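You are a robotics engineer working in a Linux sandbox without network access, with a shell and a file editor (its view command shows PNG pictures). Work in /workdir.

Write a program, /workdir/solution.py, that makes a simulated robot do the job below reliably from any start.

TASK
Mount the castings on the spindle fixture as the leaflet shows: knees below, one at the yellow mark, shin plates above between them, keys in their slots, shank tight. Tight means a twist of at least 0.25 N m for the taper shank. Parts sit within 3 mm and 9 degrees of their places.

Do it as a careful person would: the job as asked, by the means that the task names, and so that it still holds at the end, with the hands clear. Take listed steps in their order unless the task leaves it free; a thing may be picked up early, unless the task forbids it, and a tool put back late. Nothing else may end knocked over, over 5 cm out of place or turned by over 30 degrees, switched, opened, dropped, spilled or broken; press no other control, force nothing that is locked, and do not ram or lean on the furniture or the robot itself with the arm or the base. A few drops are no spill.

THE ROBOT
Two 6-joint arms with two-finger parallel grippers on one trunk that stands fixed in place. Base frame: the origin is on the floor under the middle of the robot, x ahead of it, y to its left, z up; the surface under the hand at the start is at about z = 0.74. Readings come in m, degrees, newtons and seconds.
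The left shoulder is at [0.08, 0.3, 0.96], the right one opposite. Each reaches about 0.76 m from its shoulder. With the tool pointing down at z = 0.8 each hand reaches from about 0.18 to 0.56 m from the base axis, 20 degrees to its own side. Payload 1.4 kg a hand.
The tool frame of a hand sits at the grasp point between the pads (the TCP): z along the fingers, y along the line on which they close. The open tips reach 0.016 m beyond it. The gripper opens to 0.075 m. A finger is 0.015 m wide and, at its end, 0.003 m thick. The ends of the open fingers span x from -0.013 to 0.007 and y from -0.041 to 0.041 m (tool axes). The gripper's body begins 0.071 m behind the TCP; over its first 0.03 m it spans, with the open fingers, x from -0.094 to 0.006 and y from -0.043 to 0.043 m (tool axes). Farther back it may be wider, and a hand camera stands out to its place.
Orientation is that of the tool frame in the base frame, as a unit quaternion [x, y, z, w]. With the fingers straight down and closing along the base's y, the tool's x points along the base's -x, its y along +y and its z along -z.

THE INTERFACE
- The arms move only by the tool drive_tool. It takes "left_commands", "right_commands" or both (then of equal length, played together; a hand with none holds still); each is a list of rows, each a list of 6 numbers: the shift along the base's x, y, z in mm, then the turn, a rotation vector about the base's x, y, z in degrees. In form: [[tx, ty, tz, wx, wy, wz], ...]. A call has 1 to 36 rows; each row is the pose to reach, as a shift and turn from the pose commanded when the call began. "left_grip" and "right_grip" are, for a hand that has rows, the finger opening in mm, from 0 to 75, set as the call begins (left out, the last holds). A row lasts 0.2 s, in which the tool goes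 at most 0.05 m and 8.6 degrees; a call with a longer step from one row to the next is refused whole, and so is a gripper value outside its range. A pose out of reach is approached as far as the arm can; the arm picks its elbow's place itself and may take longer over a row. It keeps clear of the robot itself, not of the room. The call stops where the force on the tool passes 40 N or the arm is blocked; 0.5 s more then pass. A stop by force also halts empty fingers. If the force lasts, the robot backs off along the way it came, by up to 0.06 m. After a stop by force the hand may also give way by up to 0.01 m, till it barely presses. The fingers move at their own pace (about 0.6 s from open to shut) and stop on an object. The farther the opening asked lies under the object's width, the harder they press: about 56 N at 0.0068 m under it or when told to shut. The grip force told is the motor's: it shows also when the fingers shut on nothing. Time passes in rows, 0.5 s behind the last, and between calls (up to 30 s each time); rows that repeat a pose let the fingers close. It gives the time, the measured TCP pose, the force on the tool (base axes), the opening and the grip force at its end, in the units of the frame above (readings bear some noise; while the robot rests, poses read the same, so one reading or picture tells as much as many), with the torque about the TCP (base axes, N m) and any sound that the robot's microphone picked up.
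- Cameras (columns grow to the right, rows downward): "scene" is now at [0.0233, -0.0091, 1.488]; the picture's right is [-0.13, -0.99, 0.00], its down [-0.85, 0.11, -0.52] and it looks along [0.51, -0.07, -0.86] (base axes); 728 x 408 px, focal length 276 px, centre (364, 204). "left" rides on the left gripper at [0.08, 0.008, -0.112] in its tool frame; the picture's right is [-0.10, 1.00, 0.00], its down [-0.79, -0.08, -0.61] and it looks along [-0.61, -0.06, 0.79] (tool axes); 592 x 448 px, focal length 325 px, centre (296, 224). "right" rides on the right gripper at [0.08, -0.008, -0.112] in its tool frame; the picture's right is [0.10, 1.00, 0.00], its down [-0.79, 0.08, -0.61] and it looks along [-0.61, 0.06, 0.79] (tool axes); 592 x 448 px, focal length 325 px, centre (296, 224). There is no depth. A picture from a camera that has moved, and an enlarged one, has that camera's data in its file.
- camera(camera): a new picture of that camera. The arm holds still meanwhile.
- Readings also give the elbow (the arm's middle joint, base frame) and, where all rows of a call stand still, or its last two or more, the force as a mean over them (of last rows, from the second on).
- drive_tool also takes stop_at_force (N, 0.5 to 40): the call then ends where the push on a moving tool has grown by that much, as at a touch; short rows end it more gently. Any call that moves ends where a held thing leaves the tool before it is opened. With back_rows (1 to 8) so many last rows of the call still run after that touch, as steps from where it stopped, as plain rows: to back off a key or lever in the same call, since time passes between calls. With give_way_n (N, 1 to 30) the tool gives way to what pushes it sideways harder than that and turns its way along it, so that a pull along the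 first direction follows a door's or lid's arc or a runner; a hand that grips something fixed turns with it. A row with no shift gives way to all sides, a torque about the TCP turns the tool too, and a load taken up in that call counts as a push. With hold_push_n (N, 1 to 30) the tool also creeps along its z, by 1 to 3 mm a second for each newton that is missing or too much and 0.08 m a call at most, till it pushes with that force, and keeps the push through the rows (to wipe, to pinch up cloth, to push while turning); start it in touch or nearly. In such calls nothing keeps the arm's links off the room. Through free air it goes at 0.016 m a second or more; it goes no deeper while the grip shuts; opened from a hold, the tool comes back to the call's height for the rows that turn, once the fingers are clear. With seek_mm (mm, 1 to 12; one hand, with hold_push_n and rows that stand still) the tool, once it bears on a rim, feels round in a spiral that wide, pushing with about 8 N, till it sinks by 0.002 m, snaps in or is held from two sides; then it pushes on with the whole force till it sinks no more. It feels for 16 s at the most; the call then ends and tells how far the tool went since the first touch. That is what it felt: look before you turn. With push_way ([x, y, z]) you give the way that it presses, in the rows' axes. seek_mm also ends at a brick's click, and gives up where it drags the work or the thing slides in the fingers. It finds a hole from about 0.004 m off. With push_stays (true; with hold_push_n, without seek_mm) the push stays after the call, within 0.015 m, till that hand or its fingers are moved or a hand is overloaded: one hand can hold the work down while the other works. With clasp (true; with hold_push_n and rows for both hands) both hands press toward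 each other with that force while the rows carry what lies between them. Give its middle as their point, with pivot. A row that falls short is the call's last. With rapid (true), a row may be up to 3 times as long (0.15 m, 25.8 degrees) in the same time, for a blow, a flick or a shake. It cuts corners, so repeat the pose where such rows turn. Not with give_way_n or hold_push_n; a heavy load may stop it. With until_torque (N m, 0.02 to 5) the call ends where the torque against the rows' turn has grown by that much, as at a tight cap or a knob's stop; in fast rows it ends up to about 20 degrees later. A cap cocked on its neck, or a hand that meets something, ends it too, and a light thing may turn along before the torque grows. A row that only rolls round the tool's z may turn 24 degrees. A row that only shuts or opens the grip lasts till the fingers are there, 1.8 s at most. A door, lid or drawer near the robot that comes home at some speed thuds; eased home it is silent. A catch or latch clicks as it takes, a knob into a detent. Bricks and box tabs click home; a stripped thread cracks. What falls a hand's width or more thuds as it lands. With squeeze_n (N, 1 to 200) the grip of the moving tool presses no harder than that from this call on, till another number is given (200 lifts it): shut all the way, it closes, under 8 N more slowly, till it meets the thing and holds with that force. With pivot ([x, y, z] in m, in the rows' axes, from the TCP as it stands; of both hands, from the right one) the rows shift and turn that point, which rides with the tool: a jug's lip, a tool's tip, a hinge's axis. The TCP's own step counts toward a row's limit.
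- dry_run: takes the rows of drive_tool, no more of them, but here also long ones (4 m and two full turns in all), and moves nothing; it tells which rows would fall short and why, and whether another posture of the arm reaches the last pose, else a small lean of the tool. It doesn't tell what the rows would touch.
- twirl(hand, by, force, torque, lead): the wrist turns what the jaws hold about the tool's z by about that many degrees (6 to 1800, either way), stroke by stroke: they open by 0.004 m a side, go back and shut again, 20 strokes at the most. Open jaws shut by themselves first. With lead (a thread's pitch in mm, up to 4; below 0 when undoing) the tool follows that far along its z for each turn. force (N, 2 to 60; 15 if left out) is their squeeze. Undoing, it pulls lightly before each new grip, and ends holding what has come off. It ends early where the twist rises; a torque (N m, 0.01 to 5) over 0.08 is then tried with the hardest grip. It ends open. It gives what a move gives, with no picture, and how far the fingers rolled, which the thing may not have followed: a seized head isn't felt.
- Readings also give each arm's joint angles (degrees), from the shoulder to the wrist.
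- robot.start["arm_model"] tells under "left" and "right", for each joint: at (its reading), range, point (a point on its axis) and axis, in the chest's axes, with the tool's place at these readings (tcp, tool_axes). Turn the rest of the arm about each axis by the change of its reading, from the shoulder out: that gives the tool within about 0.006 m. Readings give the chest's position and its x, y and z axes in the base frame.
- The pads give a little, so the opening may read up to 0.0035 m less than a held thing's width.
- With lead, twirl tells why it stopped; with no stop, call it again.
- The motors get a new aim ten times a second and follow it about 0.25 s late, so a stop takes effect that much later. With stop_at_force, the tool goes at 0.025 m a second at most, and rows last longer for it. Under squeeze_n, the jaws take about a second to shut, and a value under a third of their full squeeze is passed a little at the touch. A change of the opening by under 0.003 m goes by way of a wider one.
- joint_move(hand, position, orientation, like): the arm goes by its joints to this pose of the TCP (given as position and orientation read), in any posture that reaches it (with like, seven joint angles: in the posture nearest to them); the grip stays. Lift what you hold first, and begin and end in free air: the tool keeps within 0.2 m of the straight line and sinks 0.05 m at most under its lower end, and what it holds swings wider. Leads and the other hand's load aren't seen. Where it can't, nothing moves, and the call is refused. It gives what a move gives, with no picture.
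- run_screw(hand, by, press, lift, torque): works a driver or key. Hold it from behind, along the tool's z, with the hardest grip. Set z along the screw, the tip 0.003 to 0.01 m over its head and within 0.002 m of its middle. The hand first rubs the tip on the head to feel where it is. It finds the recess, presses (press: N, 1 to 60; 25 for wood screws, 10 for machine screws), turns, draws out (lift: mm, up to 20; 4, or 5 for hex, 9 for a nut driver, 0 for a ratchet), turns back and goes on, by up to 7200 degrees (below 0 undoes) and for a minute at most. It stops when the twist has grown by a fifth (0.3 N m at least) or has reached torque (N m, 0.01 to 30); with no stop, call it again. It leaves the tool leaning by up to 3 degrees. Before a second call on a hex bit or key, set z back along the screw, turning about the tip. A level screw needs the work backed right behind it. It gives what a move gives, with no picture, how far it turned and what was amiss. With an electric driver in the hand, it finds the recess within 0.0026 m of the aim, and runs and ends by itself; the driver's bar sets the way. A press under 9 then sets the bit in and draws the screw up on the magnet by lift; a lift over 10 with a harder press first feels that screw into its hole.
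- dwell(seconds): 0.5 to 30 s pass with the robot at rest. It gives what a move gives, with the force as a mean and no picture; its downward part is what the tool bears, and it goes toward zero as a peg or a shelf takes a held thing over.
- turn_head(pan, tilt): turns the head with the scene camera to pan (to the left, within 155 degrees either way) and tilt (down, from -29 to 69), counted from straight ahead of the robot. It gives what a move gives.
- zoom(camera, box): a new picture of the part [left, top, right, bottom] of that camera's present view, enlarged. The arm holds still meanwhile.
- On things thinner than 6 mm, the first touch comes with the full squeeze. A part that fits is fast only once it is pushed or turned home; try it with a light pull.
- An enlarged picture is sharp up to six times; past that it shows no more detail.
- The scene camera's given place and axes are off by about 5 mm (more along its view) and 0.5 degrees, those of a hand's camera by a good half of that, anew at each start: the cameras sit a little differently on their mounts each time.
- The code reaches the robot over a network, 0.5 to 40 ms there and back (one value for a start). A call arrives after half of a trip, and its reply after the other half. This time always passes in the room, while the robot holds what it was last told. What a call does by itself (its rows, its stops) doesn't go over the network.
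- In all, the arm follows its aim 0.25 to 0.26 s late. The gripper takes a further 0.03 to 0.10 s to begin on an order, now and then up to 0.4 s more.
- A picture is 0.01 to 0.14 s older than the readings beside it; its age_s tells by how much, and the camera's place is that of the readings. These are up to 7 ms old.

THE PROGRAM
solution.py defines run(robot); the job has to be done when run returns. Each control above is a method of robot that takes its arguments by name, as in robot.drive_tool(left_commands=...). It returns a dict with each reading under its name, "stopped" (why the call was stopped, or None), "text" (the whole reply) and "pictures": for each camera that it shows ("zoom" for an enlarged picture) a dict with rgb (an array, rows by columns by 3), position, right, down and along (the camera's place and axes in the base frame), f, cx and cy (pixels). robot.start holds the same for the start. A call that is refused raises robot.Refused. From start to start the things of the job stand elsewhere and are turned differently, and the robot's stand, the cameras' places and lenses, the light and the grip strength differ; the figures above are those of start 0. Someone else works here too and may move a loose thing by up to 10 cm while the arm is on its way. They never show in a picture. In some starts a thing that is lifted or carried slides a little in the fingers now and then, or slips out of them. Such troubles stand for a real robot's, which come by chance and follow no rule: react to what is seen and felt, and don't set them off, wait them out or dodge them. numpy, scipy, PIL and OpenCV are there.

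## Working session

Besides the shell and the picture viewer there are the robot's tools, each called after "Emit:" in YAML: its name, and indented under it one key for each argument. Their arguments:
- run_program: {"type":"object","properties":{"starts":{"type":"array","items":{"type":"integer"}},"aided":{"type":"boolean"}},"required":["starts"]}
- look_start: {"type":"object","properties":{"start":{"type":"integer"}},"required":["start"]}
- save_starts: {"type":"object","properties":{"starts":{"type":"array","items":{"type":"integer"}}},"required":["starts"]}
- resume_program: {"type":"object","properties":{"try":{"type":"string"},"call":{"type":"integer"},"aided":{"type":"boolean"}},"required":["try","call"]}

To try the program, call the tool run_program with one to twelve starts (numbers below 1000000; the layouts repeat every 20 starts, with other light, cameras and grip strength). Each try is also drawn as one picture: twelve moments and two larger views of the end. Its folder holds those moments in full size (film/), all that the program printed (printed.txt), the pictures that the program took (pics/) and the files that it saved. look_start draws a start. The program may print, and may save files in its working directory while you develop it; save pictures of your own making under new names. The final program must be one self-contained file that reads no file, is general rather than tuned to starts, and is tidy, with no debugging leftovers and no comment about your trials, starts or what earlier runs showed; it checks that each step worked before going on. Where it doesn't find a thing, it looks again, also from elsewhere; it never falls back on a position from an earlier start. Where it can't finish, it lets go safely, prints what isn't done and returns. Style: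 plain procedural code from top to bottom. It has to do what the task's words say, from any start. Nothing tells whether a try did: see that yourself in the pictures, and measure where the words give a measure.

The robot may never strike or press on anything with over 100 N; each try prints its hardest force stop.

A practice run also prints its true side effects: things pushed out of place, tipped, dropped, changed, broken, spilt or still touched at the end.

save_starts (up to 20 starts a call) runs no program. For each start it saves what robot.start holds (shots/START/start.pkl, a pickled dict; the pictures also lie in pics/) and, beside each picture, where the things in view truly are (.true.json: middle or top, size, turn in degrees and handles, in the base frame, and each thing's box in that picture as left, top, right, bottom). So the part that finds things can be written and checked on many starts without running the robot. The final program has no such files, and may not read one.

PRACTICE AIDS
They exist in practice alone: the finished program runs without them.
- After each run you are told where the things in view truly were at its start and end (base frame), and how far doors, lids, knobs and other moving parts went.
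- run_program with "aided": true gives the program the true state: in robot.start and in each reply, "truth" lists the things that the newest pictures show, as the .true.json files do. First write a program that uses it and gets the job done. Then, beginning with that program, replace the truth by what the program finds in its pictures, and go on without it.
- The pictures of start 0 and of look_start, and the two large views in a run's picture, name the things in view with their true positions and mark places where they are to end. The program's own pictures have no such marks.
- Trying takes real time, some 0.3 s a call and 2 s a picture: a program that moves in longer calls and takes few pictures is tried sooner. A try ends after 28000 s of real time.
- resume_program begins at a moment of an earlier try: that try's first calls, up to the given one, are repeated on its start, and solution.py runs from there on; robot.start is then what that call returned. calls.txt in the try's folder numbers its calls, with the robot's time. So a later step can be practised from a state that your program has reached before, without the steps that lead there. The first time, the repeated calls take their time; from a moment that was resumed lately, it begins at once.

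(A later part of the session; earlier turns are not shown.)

View /workdir/tmp/a.png

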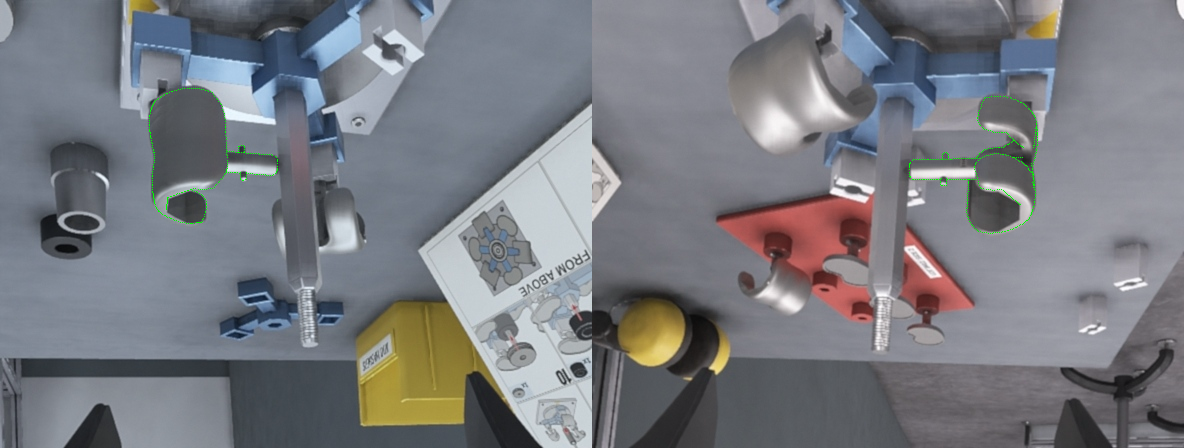

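```bash
cd /workdir; ls; wc -l src/*; ls tries 2>/dev/null | tail -15
```

```text
__pycache__
exp
log.txt
pics
runs
shots
solution.py
src
start0
tmp
tools
    24 src/00_head.py
    65 src/10_geom.py
    85 src/20_kin.py
    51 src/30_mesh.py
   105 src/40_parts.py
    69 src/45_hand.py
   169 src/50_vision.py
   180 src/55_find.py
   235 src/60_plan.py
   216 src/65_arm.py
   278 src/70_look.py
   337 src/80_act.py
    86 src/85_screw.py
   117 src/90_main.py
  2017 total
```

```bash
cd /workdir; cat src/00_head.py src/90_main.py
```

```text
import contextlib
import functools
import itertools

import cv2
import numpy as np
from scipy.linalg import block_diag
from scipy.spatial import cKDTree
from scipy.spatial.transform import Rotation

RAD = np.pi / 180
X, Y, Z = np.eye(3)
HANDS = ("left", "right")
TABLE = 740.0
ORDER = ["deck", *["bush"] * 3, *["knee"] * 3, "spacer", "deck", *["bush"] * 3, *["shin"] * 3, "collar", "flange", "shank"]
DECKS = [step for step, kind in enumerate(ORDER) if kind == "deck"]

PARTS = []                      # what has been found, the fixture first: each with its kind and its pose T
STACK = [None] * len(ORDER)     # for each step of the leaflet, the part that is mounted
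CLUTTER = []                    # points on the other things that stand on the table
SHUNNED = []                    # the hands and grasps that have failed on the present step
ARMS = {}                       # for each hand: its readings, its command, and what is known of its errors


# ---------------------------------------------------------------- the job

SPINDLE_TOP, HEXAGON_TOP = 192.2, 160


def site_for(step):
    """Where the part of this step of the leaflet goes. The far pockets of a deck are filled first."""
    kind, fixture, upper = ORDER[step], PARTS[0], step >= DECKS[1]
    if kind == "bush":
        pockets = [turn(Z, a) @ turn(Z, 180, (POCKET_RADIUS, 0, 3.8)) for a in (0, 120, 240)]
        pockets.sort(key=lambda T: -(site_for(DECKS[upper])["T"] @ T)[0, 3])
        return site_on(STACK[DECKS[upper]], pockets[step - DECKS[upper] - 1], [13.7], 35)
    if kind in CASTINGS:
        bush = STACK[step - 3]
        outward = bush["T"][:3, 0] @ (bush["T"][:3, 3] - fixture["T"][:3, 3]) > 0
        return site_on(bush, turn(Z, 180 * outward, (0, 0, 11.2)), [22.8, 6], 45) | dict(deck=STACK[DECKS[upper]])
    z = dict(deck=118 if upper else 28, spacer=53, collar=143, flange=165, shank=184.8)[kind]
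    return site_on(fixture, turn(Z, 0 if upper else 60, z * Z), [SPINDLE_TOP - z, HEXAGON_TOP - z], SPINDLE_TOP + 20 - z)


def inspect(robot):
    """Both hands look the stack over. A casting or a bare bush that has left its place counts as loose again.

    One that doesn't show at all may just be hidden by a part that is still missing."""
    centre, hiding = apply(PARTS[0]["T"], 100 * Z), any(missing(kind) for kind in ORDER)
    for hand in HANDS:
        watch(robot, hand, centre + np.r_[grid(80, 80), [-70 * Z, 70 * Z]], [], sides=[X])
    views = look(robot, HANDS, centre, size=260)
    for step, part in reversed(list(enumerate(STACK))):
        if part:
            part["lost"] = False
            if part["kind"] in CASTINGS or part["kind"] == "bush" and not STACK[step + 3]:
                site = site_for(step)
                if sits(robot, part, site, site["T"], views) or hiding and part["lost"]:
                    part["lost"] = False
                else:
                    part["mounted"], STACK[step] = False, None


def mount_next(robot):
    """Brings the next part to its site, by way of stops if need be. Whatever is in doubt is looked for again. False if it gives up."""
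    step, dead_ends = STACK.index(None), 0
    kind = ORDER[step]
    stale = COUNT[kind] > 2 and kind != ORDER[step - 1]
    SHUNNED.clear()
    for attempt in range(14):
        checkpoint(robot)
        if attempt == 5:
            for hand in HANDS:
                calibrate(robot, hand)
        lost = {part.get("lost") for part in PARTS if not part.get("mounted")}
        if stale or any(lost):
            find_missing(robot, survey(robot, doubted=kind if "dropped" in lost or len(SHUNNED) > 1 or dead_ends else None))
        if "dropped" in lost or any(part.get("lost") for part in PARTS):
            inspect(robot)
        if STACK.index(None) < step:
            return True
        site = site_for(step)
        move = best_move(kind, site)
        stale = move is None
        if move is None:
            log("NOTE no move", kind)
            dead_ends += 1
            for part in PARTS:
                part["lost"] = part["kind"] == kind and not part.get("mounted")
        else:
            log("MOVE", step, kind, ">".join(g["hand"][0] for g in move["grips"]), "goal" if move["site"] is site else "stop", move["cost"], move["grips"][0]["width"], middle(move["part"]), "tilt", np.arccos(-(move["end"] @ move["grips"][-1]["G"])[2, 2]) / RAD)
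            if not carry_out(robot, move):
                log("NOTE failed")
                SHUNNED.extend((grip["hand"], grip["G"]) for grip in move["grips"])
            elif move["site"] is site:
                move["part"]["mounted"], STACK[step] = True, move["part"]
                return True
        if dead_ends > 2 or len(SHUNNED) > 8 or any(ARMS[hand]["part"] for hand in HANDS):
            break
    return False


def assemble(robot):
    """Mounts part after part, and looks the stack over whenever a deck has been filled."""
    for _ in range(2 * len(ORDER)):
        if all(STACK) or not mount_next(robot):
            return
        if any(all(STACK[:step + 7]) and not STACK[step + 7] for step in DECKS):
            inspect(robot)


def prepare(robot):
    for hand in HANDS:
        start_arm(robot, hand)
    view = find_fixture(robot)
    if view:
        survey(robot, view)
        for hand in HANDS:
            calibrate(robot, hand)
        find_missing(robot, view)
    return view is not None


def run(robot):
    cv2.setNumThreads(1)
    if not prepare(robot):
        print("Nothing is done: the fixture wasn't found.")
        return
    assemble(robot)
    tight = all(STACK) and tighten(robot)
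    if tight:
        inspect(robot)
        assemble(robot)
    for hand in HANDS:
        if ARMS[hand]["part"]:
            put_aside(robot, hand, False)
        park(robot, hand)
    if not all(STACK):
        print("Not mounted:", ", ".join(kind for kind, part in zip(ORDER, STACK) if not part))
    if not tight:
        print("Not done: the shank isn't tight.")
```

```bash
cd /workdir; cat src/60_plan.py src/65_arm.py
```

```text
# ---------------------------------------------------------------- choosing grasps, and stops on the way to change them

def frames_at(ways, *points, roll=0):
    """Frames at points of a part: the fingers close along their y, and the tool may lean about it."""
    return [turn(Z, way, point) @ turn(X, roll) for point in points for way in ways]


# Ways to hold a part: the frames, their x and z on the pads, the part's width there, the height that the fingers stay above,
# a cost, and by how many degrees the closing fingers can turn the part into the hold. Some serve only to take up a fallen part.
HOLDS = dict(
    deck=[(frames_at((0, 180), (33, 0, 6)), (0, 11), 17.8, 1.5, 0, 0), (frames_at((0, 180), (67, 0, 7)), (0, 10), 33, 1.5, 1.5, 0)],
    bush=[*((frames_at([way], z * Z), pad, width, floor, cost, 12) for way, width in ((0, 24), (90, 19)) for z, pad, floor, cost in
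            ((26, (-1, 7), 17.5, 0), (30, (0, 12), 24, 4), (25, (0, 17), None, 3), (8, (0, 11), None, 2))),
          (frames_at((38, 142), 26 * Z), (-1, 7), 30.6, 17.5, 5, 0), (frames_at((38, 142), 30 * Z), (0, 10), 30.6, 23, 8, 0)],
    knee=[(frames_at((0, 180), 44 * Z), (-3, 13), 50.6, None, 0, 34), (frames_at((0, 180), 42 * Z), (-3, 21), 50.6, None, 3, 24),
          (frames_at((0, 180), 42 * Z), (10, 16), 50.6, None, 4, 34), (frames_at((90, 270), 42 * Z), (-8, -10), 48, None, 1, 24)],
    shin=[(frames_at((0, 180), (1.5, 0, 42)), (-3, 4), 59, None, 0, 0), (frames_at((90, 270), (-1, 0, 42)), (-9, -12), 36.8, None, 0, 0)],
    spacer=[(frames_at([0], 50 * Z), (-2, 4), 28, None, 0, 0), (frames_at([0], 45 * Z), (0, 9), 28, None, 1, 0)],
    collar=[(frames_at([0], 11 * Z), (0, 9), 42, 4, 0, 0)],
    flange=[(frames_at([0], 4 * Z), (3, 13), 54, 1.5, 0, 0)],
    shank=[(frames_at([0], 10 * Z), (1, 10), 41.4, 5, 0, 0)])
STEM_HOLD = (frames_at(range(0, 360, 45), 8 * Z), (0, 9), 10, None, 1, 12)
FALLEN_HOLDS = dict(
    deck=[(frames_at([0], (38, 0, 6.8), roll=roll), (0, 8), 13.5, None, 4, 0) for roll in (90, -90)],
    bush=[(frames_at([0], (6, 0, 17), roll=roll), (0, 9), 34, None, 4, 12) for roll in (90, -90)],
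    knee=[STEM_HOLD, (frames_at((90, 270), (-21, -18, 38), (-21, 18, 38)), (0, 9), 5.6, None, 4, 0)],
    shin=[STEM_HOLD, (frames_at(range(0, 360, 90), 8 * Z), (0, 13), 10, None, 3, 12),
          *((frames_at([0], (0, -22, 42), (0, 22, 42), (-13, -11, 42), (-13, 11, 42), (10, -16, 42), (10, 16, 42), roll=roll),
             (0, 10), 4.3, None, 3, 12) for roll in (90, -90))],
    spacer=[(frames_at([0], 32.5 * Z, 58 * Z), (0, 10), 28, None, 3, 0)],
    collar=[(frames_at([0], (-15, 0, 11), roll=90), (0, 9), 22, None, 3, 0)],
    flange=[(frames_at([0], (-19, 0, 5.5), roll=90), (0, 9), 11, None, 3, 0)],
    shank=[(frames_at([0], 40 * Z), (0, 10), 34, None, 4, 0), *((frames_at([0], (-14.5, 0, 25), roll=roll), (0, 9), 50, None, 4, 0) for roll in (90, -90))])
APPROACHES = [(0, 0), (0, 3), *((twist, 0) for twist in (-12, 12, -24, 24, -34, 34))]     # each a twist and a slant
STOP_COST, HANDOVER_COST = 3.0, 7.0


@functools.cache
def grasps(kind):
    """Tool poses in the part's axes, with the width, the cost and the greatest twist of each, and whether it serves an upright part."""
    tree, found = cKDTree(SHAPES[kind]["skin"]), []
    for k, (frames, (x, z), width, floor, cost, twist) in enumerate(HOLDS[kind] + FALLEN_HOLDS[kind]):
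        finger = np.concatenate([FINGERS[0]["skin"] + Y * (width / 2 + room) for room in (3.5, 8)])
        probes, upright = np.r_[finger, finger * (1, -1, 1), BODY_PROBES[1]], k < len(HOLDS[kind])
        leans = [*range(-170, -20, 10), *range(-20, 60, 5), 57.5, *range(60, 181, 10)] if upright else range(0, 360, 15)
        for frame, lean in itertools.product(frames, leans):
            G = frame @ turn(Y, 180 - lean) @ pose((-x, 0, -z))
            if floor is not None and -45 < lean < 70:
                G = shifted(G, Z * max(floor - apply(G, FINGER_POINTS)[:, 2].min(), 0))
            if tree.query(apply(G, probes), distance_upper_bound=3)[0].min() > 2:
                found.append((G, width, cost, twist, upright))
    return tuple(map(np.array, zip(*found)))


def has_fallen(T):
    return T[2, 2] < 0.985


def ways_back(tools, slant):
    """The directions from which tools come to their grasps: from above, but along the fingers' faces; with a slant also from behind."""
    closing, ahead = tools[..., :3, 1], tools[..., :3, 2]
    return unit(Z - closing * closing[..., 2:] - ahead * (abs(closing[..., 2:]) + np.asarray(slant)[..., None]))


def opening_for(width, twist=0):
    return np.minimum(width + 16 + 0.7 * twist, 75)


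def shortfall(value, scant, ample):
    """A cost that is 0 for an ample value and 1 for a scant one, and soon grows without bound below that."""
    lack = np.maximum((ample - value) / (ample - scant), 0)
    return np.where(lack > 1.2, np.inf, lack ** 2 + 20 * np.maximum(lack - 1, 0))


def stroke_costs(hand, tools, openings, rise, tree, backs=Z):
    """How awkward it is to go straight to each of the tool poses from so far back; infinite where it can't be done."""
    stages = np.tile(tools, (int(rise / 40) + 2, 1, 1, 1))
    stages[..., :3, 3] += np.linspace(0, rise, len(stages))[:, None, None] * backs
    q, room = posture(hand, tools), np.minimum(leeway(hand, tools), leeway(hand, stages[-1]))
    costs = 4 * shortfall(room, 0, 12) + 0.3 * (q[:, 4] - np.pi / 2) ** 2 + 0.1 * q[:, 5] ** 2
    tight = np.where(placed(tools, BODY_POINTS[::8])[..., 2].min(1) < TABLE, np.inf, 0)
    for stage in stages:
        k = np.flatnonzero(np.isfinite(costs + tight))
        fingers, body = clearances(hand, stage[k], openings[k], tree)
        tight[k] = np.maximum(tight[k], 2 * shortfall(fingers, 2.5, 7) + 4 * shortfall(body, 6, 20))
    return costs + tight


def access(kind, site, tree, approaches=APPROACHES[:1]):
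    """For each hand and grasp at a site: the least cost, the pose of the part to grasp it as, the opening and the slant.

    A part that stands free may be grasped askew by a twist: the closing fingers turn it."""
    G, widths, _, most, upright = grasps(kind)
    centre, (twists, slants) = apply(site["T"], SHAPES[kind]["middle"]), np.repeat(approaches, len(symmetries(kind)), 0).T[..., None]
    poses = np.concatenate([about(centre, np.r_[0, 0, 0, 0, 0, a * RAD]) @ site["T"] @ symmetries(kind) for a, _ in approaches])
    tools, openings, lying = poses[:, None] @ G, opening_for(widths, abs(twists)), all(map(has_fallen, poses))
    allowed = (abs(twists) <= most) & (upright & (slants == 0) | lying)
    if lying:
        tree = cKDTree(np.r_[tree.data, apply(site["T"], SHAPES[kind]["skin"])], balanced_tree=False)
    costs, backs = np.tile(np.where(allowed, abs(twists) / 4 + slants / 2, np.inf), (2, 1, 1)), ways_back(tools, slants)[allowed]
    costs[:, allowed] += [stroke_costs(hand, tools[allowed], openings[allowed], site["rise"], tree, backs) for hand in HANDS]
    best = costs.argmin(1)
    return costs.min(1), poses[best], openings[best, np.arange(len(G))], slants[best, 0]


def site_on(support, offset, rims, rise, play=7.5):
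    """A place for a part on or in another.

    It comes down from the height rise, may catch at the heights of the rims, and may end askew by so many degrees of play."""
    return dict(T=support["T"] @ offset, support=support, rims=rims, rise=rise, play=play)


def free_places(part, tree):
    """Places on the table with room for the part, the handiest first."""
    need, ahead = SHAPES[part["kind"]]["radius"] + 15, PARTS[0]["T"][0, 3]
    points = grid(300, 20) + (ahead - 120, 0, TABLE)
    points = points[(points[:, 0] > ahead - 160) & (points[:, 0] < ahead + 40)]
    room = np.minimum(tree.query(points + 8 * Z)[0], need + 40)
    merit, places = np.where(room > need, 3 * room - abs(points[:, 1]) - points[:, 0], -np.inf), []
    while len(places) < 3 and np.isfinite(merit.max()):
        places.append(points[merit.argmax()])
        merit[norm(points - places[-1]) < 70] = -np.inf
    return places


def on_table(T):
    return dict(T=T, support=None, rims=[0], rise=45, play=15)


def table_stops(part, tree):
    turns = range(0, 360 if part["kind"] in CASTINGS else 180, 45)
    return [on_table(turn(Z, a, place)) for place in free_places(part, tree) for a in turns]


def stops(part, tree):
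    """Sites where the part can be left upright in order to grasp it anew."""
    if part["kind"] not in CASTINGS:
        return table_stops(part, tree)
    others = [other for other in apart_from(part) if not other.get("lost")]
    holes = [(other, cup, CUP_DEPTH) for other in others if other["kind"] == "tray" for cup in CUPS]
    holes += [(other, (0, 0, 17.3), 16.7) for other in others if other["kind"] == "bush" and other.get("mounted")]
    taken = [middle(other) for other in others if other["kind"] in CASTINGS]
    free = [hole for hole in holes if all(norm(point - apply(hole[0]["T"], hole[1]) - 25 * Z) > 58 for point in taken)]
    return [site_on(support, turn(Z, a, point), [depth], 45, 15) for support, point, depth in free
            for a in range(0, 360, 30) if a % 180 or support["kind"] == "tray"]


def handovers(kind, held):
    """The costs of each hand's grasps if the part comes from the other hand, with that hand's grasp and the part's pose."""
    G, widths, *_ = grasps(kind)
    poses = [pose((350, 0, 1040), R) for R in Rotation.random(150, 0).as_matrix()]
    reach, approach = (np.array([[4 * shortfall(leeway(hand, T @ G @ pose(-back * Z)), 5, 20) for T in poses] for hand in HANDS]) for back in (0, 110))
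    takers = placed(G, np.concatenate([finger_points(opening_for(widths)), np.tile(BODY_POINTS, (len(G), 1, 1))], 1))
    costs, ways = np.full(held.shape, np.inf), {}
    for giver, g in zip(*np.nonzero(held < held.min() + 3)):
        apart = np.full(len(G), np.inf)
        k = np.flatnonzero(G[:, :3, 2] @ G[g, :3, 2] < -0.15)
        giving = cKDTree(apply(G[g], hand_points(opening_for(widths[g]))))
        apart[k] = 3 * shortfall(giving.query(takers[k], distance_upper_bound=20)[0].min(1), 5, 20)
        total = held[giver, g] + reach[giver, :, g, None] + np.maximum(reach, approach)[1 - giver] + apart
        for j in np.flatnonzero(total.min(0) < costs[1 - giver]):
            costs[1 - giver, j], ways[1 - giver, j] = total[:, j].min(), (g, poses[total[:, j].argmin()])
    return costs + HANDOVER_COST, ways


def next_move(part, goals, direct):
    """The first move of the cheapest way to bring the part to one of the goals, or None."""
    kind, tree = part["kind"], obstacles(apart_from(part))
    G, widths, grasp_costs, *_ = grasps(kind)
    grasp_costs = np.tile(grasp_costs.astype(float), (2, 1))
    for hand, failed in SHUNNED:
        grasp_costs[HANDS.index(hand)] += 2 * (norm(rotvec(G @ inv(failed))) < 22 * RAD)
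    held, starts, openings, slants = access(kind, on_table(part["T"]), tree, APPROACHES[:-2 if direct else None])
    if not (goals and np.isfinite(held).any()):
        return None
    options, holds = [(*access(kind, goal, tree)[:2], goal) for goal in goals], [(held + grasp_costs, None)]
    if not direct:
        between = [(*access(kind, site, tree)[:2], site) for site in stops(part, tree)]
        for _ in range(3):
            onward = np.min([costs for costs, _, _ in options], 0) + grasp_costs
            options[len(goals):] = [(costs + STOP_COST + (costs + onward).min(), poses, site) for costs, poses, site in between]
    onward = np.array([costs for costs, _, _ in options])
    while not direct and len(holds) < 3 and holds[-1][0].min() + HANDOVER_COST + 3 < min((costs + onward).min() for costs, _ in holds):
        costs, ways = handovers(kind, holds[-1][0])
        holds.append((costs + grasp_costs, ways))
    total = np.array([costs + onward for costs, _ in holds])
    if not np.isfinite(total).any():
        return None
    count, k, h, g = np.unravel_index(total.argmin(), total.shape)
    move = dict(cost=total.min(), part=part, site=options[k][2], end=options[k][1][h, g], placer=HANDS[h], grips=[])
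    for _, ways in holds[count::-1]:
        before, T = ways[h, g] if ways else (None, starts[h, g])
        opening = opening_for(widths[g]) if ways else openings[h, g]
        move["grips"].insert(0, dict(hand=HANDS[h], G=G[g], T=T, width=widths[g], opening=opening, slant=slants[h, g]))
        h, g = 1 - h, before
    return move


def on_spindle(part):
    return norm(apply(inv(PARTS[0]["T"]), middle(part))[:2]) < 9


def urgency(part):
    """1 if the part stands so near the fixture that the stack will be in the way, 2 if it also stands behind it, else 0."""
    x, y, _ = part["T"][:3, 3] - PARTS[0]["T"][:3, 3]
    return (np.hypot(x - np.clip(x, 0, 80), y) < 110 + SHAPES[part["kind"]]["radius"]) * (1 + (x > 20))


def clearing_move(part):
    """A move that takes a neighbour away from a part that can't be grasped for it, or None."""
    near = [each for each in apart_from(part) if not each.get("mounted") and each["kind"] not in ("tray", "knee")]
    near = sorted(near, key=lambda each: norm(middle(each) - middle(part)))[:4]
    for group in itertools.chain(*(itertools.combinations(near, count) for count in (0, 1, 2, 3))):
        if access(part["kind"], on_table(part["T"]), obstacles(apart_from(part, *group)), APPROACHES)[0].min() < 8:
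            sites = table_stops(group[0], obstacles(PARTS)) if group else []
            sites = [site for site in sites if norm(site["T"][:3, 3] - middle(part)) > 130]
            return next_move(group[0], sites, True) if sites else None
    return None


def best_move(kind, goal):
    """The cheapest next move of a loose part towards the goal.

    One that blocks the goal or has fallen on the stack goes first, then those that the growing stack would shut in."""
    loose = [part for part in PARTS if part["kind"] == kind and not part.get("mounted")]
    loose = [part for part in loose if norm(middle(part)[:2] - goal["T"][:2, 3]) < 25] or [
        part for part in loose if has_fallen(part["T"]) and norm(middle(part)[:2] - PARTS[0]["T"][:2, 3]) < 100] or loose
    moves = []
    for level, direct in itertools.product((2, 1, 0), (True, False)):
        moves += filter(None, [next_move(part, [goal], direct or on_spindle(part)) for part in loose if urgency(part) == level])
        if any(move["cost"] < (STOP_COST + 2 if direct else 6 + 6 * level) for move in moves):
            break
    return min(moves or filter(None, map(clearing_move, loose)), key=lambda move: move["cost"], default=None)


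# ---------------------------------------------------------------- where the hands truly are

def joint_terms(hand, q):
    """How each joint moves the tool, and the torque of the arm's weight on it."""
    frames, s = links(hand, q), SIDE[hand]
    axes = np.array([T[:3, :3] @ axis for T, axis in zip(frames, (Z * s, Y, Y, Y, X * s, Z * s))])
    p = np.array([T[:3, 3] for T in frames])
    centres = np.array([p[0], (p[1] + p[2]) / 2, (p[2] + p[3]) / 2, apply(frames[3], (0, 0, 55)), p[4], apply(frames[5], (5, 0, 75))])
    weights = np.array([0, 1.4, 1.0, 0.47, 0.4, 0.7]) * 9.81e-3
    torque = [-weights[j:] @ (centres[j:] - p[j]) @ np.cross(Z, axes[j]) for j in range(6)]
    return np.c_[np.cross(axes, p[6] - p[:6]), axes].T, np.array(torque)


def forget_errors(hand):
    ARMS[hand].update(error=np.zeros(len(ERROR_SPREAD)), doubt=np.diag(ERROR_SPREAD ** 2))


def joint_errors(hand, q):
    e = ARMS[hand]["error"]
    return e[OFFSET] + e[SAG] * joint_terms(hand, q)[1] + e[BACKLASH] * ARMS[hand]["play"]


def true_pose(hand, T):
    """Where the tool is when it reads T."""
    e, q = ARMS[hand]["error"], inverse(hand, T)
    return changed(tool_at(hand, q + joint_errors(hand, q)), e[REST])


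def reading_for(hand, T):
    """The reading at which the tool truly is at T, or as near as it gets."""
    q = posture(hand, changed(within_range(hand, inverse(hand, T)), -ARMS[hand]["error"][REST]))
    return within_range(hand, q - joint_errors(hand, q))


def tool(hand):
    return true_pose(hand, ARMS[hand]["read"])


def error_effect(hand):
    """How each of the errors shifts and turns the tool where it is now."""
    arm, T = ARMS[hand], tool(hand)
    J, torque = joint_terms(hand, posture(hand, T))
    base = np.eye(6)
    base[:3, 3:] = np.cross(np.eye(3), T[:3, 3] - ROOT[hand]).T
    return np.c_[J, J * torque, J * arm["play"], base, np.r_[T[:3, :3], np.zeros((3, 3))], np.eye(6)]


def reading(reply, hand):
    return pose(np.array(reply[hand + "_position"]) * 1000, Rotation.from_quat(reply[hand + "_orientation"]).as_matrix())


def take_readings(reply, hand, path):
    """Notes where a hand got to along the path of commands; what it holds went with it."""
    arm, T = ARMS[hand], reading(reply, hand)
    q = inverse(hand, np.array([arm["read"], *path, T]))
    q[1:-1] += q[-1] - q[-2]
    step = difference(T, arm["read"])
    for change in np.diff(q if norm(step[:3]) > 8 else q[[0, -1]], axis=0):
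        arm["play"] = np.clip(arm["play"] - change / (0.3 * RAD), -1, 1)
    keep = np.ones(len(ERROR_SPREAD))
    keep[REST] = 0.95 * np.exp(-norm(step[:3]) / 200 - norm(step[3:]) / 0.7)
    arm["error"] = arm["error"] * keep
    arm["doubt"] = arm["doubt"] * np.outer(keep, keep) + np.diag((1 - keep ** 2 + 1e-5) * ERROR_SPREAD ** 2)
    arm.update(read=T, opening=reply[hand + "_grip_width"] * 1000, twist=reply[hand + "_moment"][2])
    if arm["part"]:
        arm["part"]["T"] = tool(hand) @ arm["hold"]
        if arm["opening"] < min(3, arm["width"] / 2):
            arm["part"]["lost"], arm["part"] = "dropped", None


# ---------------------------------------------------------------- moving

STIFFNESS = np.array([80, 80, 80, 10, 10, 10]) * 1000.0
FRICTION = np.array([0.22, 0.2, 0.32, 0.32, 0.32, 0.3]) * RAD


def recover(robot, reply):
    """After a stop the commanded poses aren't known: they are set to those that are read. The stack may have been hit."""
    for hand, arm in ARMS.items():
        T = reading(reply, hand)
        arm.update(command=T, aim=T, sent=inverse(hand, T), lead=np.zeros(6))
        with contextlib.suppress(robot.Refused):
            reply = robot.joint_move(hand=hand, position=reply[hand + "_position"], orientation=reply[hand + "_orientation"],
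                                     like=reply[hand + "_joint angles"])
        take_readings(reply, hand, [])
    if STACK[0]:
        STACK[0]["lost"] = True


def drive(robot, hand, commands, grip=None, **options):
    """Sends a hand along commanded poses. False if it was stopped."""
    arm, path = ARMS[hand], []
    for start, T in zip([arm["command"], *commands], commands):
        step = difference(T, start)
        count = int(max(norm(step[:3]) / 48, norm(step[3:]) / (8.4 * RAD))) + 1
        path += [changed(start, step * (k + 1) / count) for k in range(count)]
    if grip is not None:
        options[hand + "_grip"] = float(grip)
    for k in range(0, len(path), 36):
        rows = [(difference(T, arm["command"]) / (1, 1, 1, RAD, RAD, RAD)).tolist() for T in path[k:k + 36]]
        reply = robot.drive_tool(**{hand + "_commands": rows}, **options)
        take_readings(reply, hand, path[k:k + 36])
        if reply["stopped"] or "out of reach" in reply["text"]:
            recover(robot, reply)
            return False
        arm["command"] = path[k:k + 36][-1]
    return True


def paced(poses, pace):
    """Rows through the poses, at most so many mm apart, that start and end gently."""
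    steps = np.array([difference(b, a) for a, b in zip(poses, poses[1:])])
    marks = np.r_[0, np.cumsum(np.maximum(norm(steps[:, :3]) / pace, norm(steps[:, 3:]) / (7.5 * RAD)) + 1e-6)]
    count = int(marks[-1] + 2.3)
    speeds = np.minimum(1, np.minimum(np.arange(count) + 1.5, np.arange(count, 0, -1)) / 2.5)
    at = np.interp(np.cumsum(speeds) / speeds.sum() * marks[-1], marks, np.arange(len(marks))) - 1e-9
    return [changed(poses[int(a)], steps[int(a)] * (a % 1)) for a in at]


def next_command(hand, T, press):
    """The command that brings the soft joints to the reading T: ahead of their friction, and bearing the held part.

    With press, the part is also pushed straight down at its middle by so many newtons."""
    arm, q = ARMS[hand], inverse(hand, T)
    J, torque = joint_terms(hand, q)
    arm["lead"] = np.clip(arm["lead"] + (q - arm["sent"]) / (0.75 * FRICTION), -1, 1)
    arm.update(aim=T, sent=q)
    force, lever = -press * Z, np.zeros(3)
    if arm["part"]:
        force = force + WEIGHT[arm["part"]["kind"]] * Z
        lever = T[:3, :3] @ apply(arm["hold"], SHAPES[arm["part"]["kind"]]["middle"] * Z)
    q = q + np.r_[force, np.cross(lever, force)] @ J / STIFFNESS
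    return forward(hand, q + arm["lead"] * (FRICTION + abs(torque) * (0, 0.035 * RAD, 0, 0, 0, 0)))


def glide(robot, hand, poses, pace, grip=None, press=0, **options):
    """Takes the tool straight from pose to pose, by so many mm a row."""
    aims = paced([ARMS[hand]["aim"], *(reading_for(hand, changed(T, ARMS[hand]["trim"])) for T in poses)], pace)
    return drive(robot, hand, [next_command(hand, T, press) for T in aims], grip, **options)


def trim(hand, T, gain):
    """Learns from a miss of the pose T how far the tool trails its commands."""
    most = np.diag(spread(12, 15, 3, 3))
    ARMS[hand]["trim"] = np.clip(ARMS[hand]["trim"] + gain * difference(T, tool(hand)), -most, most)


def settle(robot, hand, T, within, tries):
    """Corrects the tool until it is so near to T; its height counts for less."""
    for _ in range(tries):
        if norm(difference(T, tool(hand))[:3] * (1, 1, 0.6)) > within:
            trim(hand, T, 0.7)
            glide(robot, hand, [T], 4)


def other(hand):
    return HANDS[hand == "left"]


def arms_gap(hand, tools):
    """How far the arm keeps from the other one in each of these tool poses, up to 50 mm."""
    tree = cKDTree(arm_points(other(hand), tool(other(hand))))
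    hand_gap = tree.query(placed(tools, hand_points()), distance_upper_bound=50)[0].min(-1)
    return np.minimum(hand_gap, tree.query(arm_line(hand, tools))[0].min(-1) - ARM_RADIUS).clip(max=50)


def ways_off(hand, T):
    """The posture at T, and postures by way of which the arm may leave it: above it, nearer the shoulder, or behind the tool."""
    out = unit((T[:3, 3] - ROOT[hand]) * (1, 1, 0))
    shifts = [up * Z - back * out for up, back in ((0, 0), (35, 8), (80, 20), (150, 50), (230, 110), (30, 60), (90, 130))]
    q = posture(hand, np.array([shifted(T, shift) for shift in (*shifts, 20 * Z - 70 * T[:3, 2])]))
    return np.clip(q, *LIMITS.T + ARMS[hand]["error"][OFFSET])


def route(hand, T, opening=0):
    """Tool poses on a short way to T that keeps clear of everything, and of the ends of the joints' ranges."""
    arm, start = ARMS[hand], tool(hand)
    tree = obstacles(apart_from(arm["part"]), arm_points(other(hand), tool(other(hand))))
    load = apply(arm["hold"], thinned(SHAPES[arm["part"]["kind"]]["skin"], 9)) if arm["part"] else np.zeros((1, 3))
    vias = [ways_off(hand, end) for end in (start, T)]
    ways = [np.array([vias[0][0], a, b, vias[1][0]]) for a, b in itertools.product(*vias)]
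    spans = [norm(np.diff(way, axis=0) * (450, 350, 300, 200, 170, 100)) for way in ways]
    least, best = np.inf, None
    for span, way in sorted(zip(spans, ways), key=lambda pair: pair[0].sum()):
        if span.sum() < least:
            q = np.concatenate([np.linspace(a, b, int(length / 25) + 2)[1:] for a, b, length in zip(way, way[1:], span)])
            tools = np.array([tool_at(hand, each) for each in [way[0], *q]])
            gaps = np.array([*clearances(hand, tools, max(opening, arm["opening"]), tree, 25), gap(tools, [load], tree, 25),
                             arms_gap(hand, tools) / 2, 20 + 2 * leeway(hand, tools)])
            wanted = np.minimum(*(gaps[:, [k]] + 0.3 * norm(tools[:, :3, 3] - tools[k, :3, 3]) for k in (0, -1)))
            lack = np.maximum(1 - (gaps + 1) / np.clip(wanted, 3, 25), 0)
            cost = span.sum() + 1500 * lack.max() ** 2 + 100 * (lack ** 2).sum()
            if cost < least:
                least, best = cost, tools[1:]
                lacks = lack.max(1)  # dev
    log("travel", hand, T[:3, 3], "lack", lacks[3], lacks[:3].max())
    return best


def travel(robot, hand, T, grip=None):
    """Takes a hand through free air to T. False if it doesn't get there, or loses what it holds.

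    An arm that has been nearly stretched is given time to come to rest."""
    arm, load = ARMS[hand], ARMS[hand]["part"]
    arm["trim"] = arm["trim"] / 2
    for _ in range(3):
        way = route(hand, T, grip or 0)
        arrived = glide(robot, hand, way, 24 if load else 34, grip)
        if inverse(hand, way)[:, 2].min() < 40 * RAD:
            drive(robot, hand, [arm["command"]] * 4)
        if arrived or arm["part"] is not load or norm(difference(T, tool(hand))[:3]) < 25:
            return arm["part"] is load
        glide(robot, hand, [shifted(tool(hand), 40 * Z - 30 * unit(tool(hand)[:3, 3] - ROOT[hand]))], 15)
    return False
```

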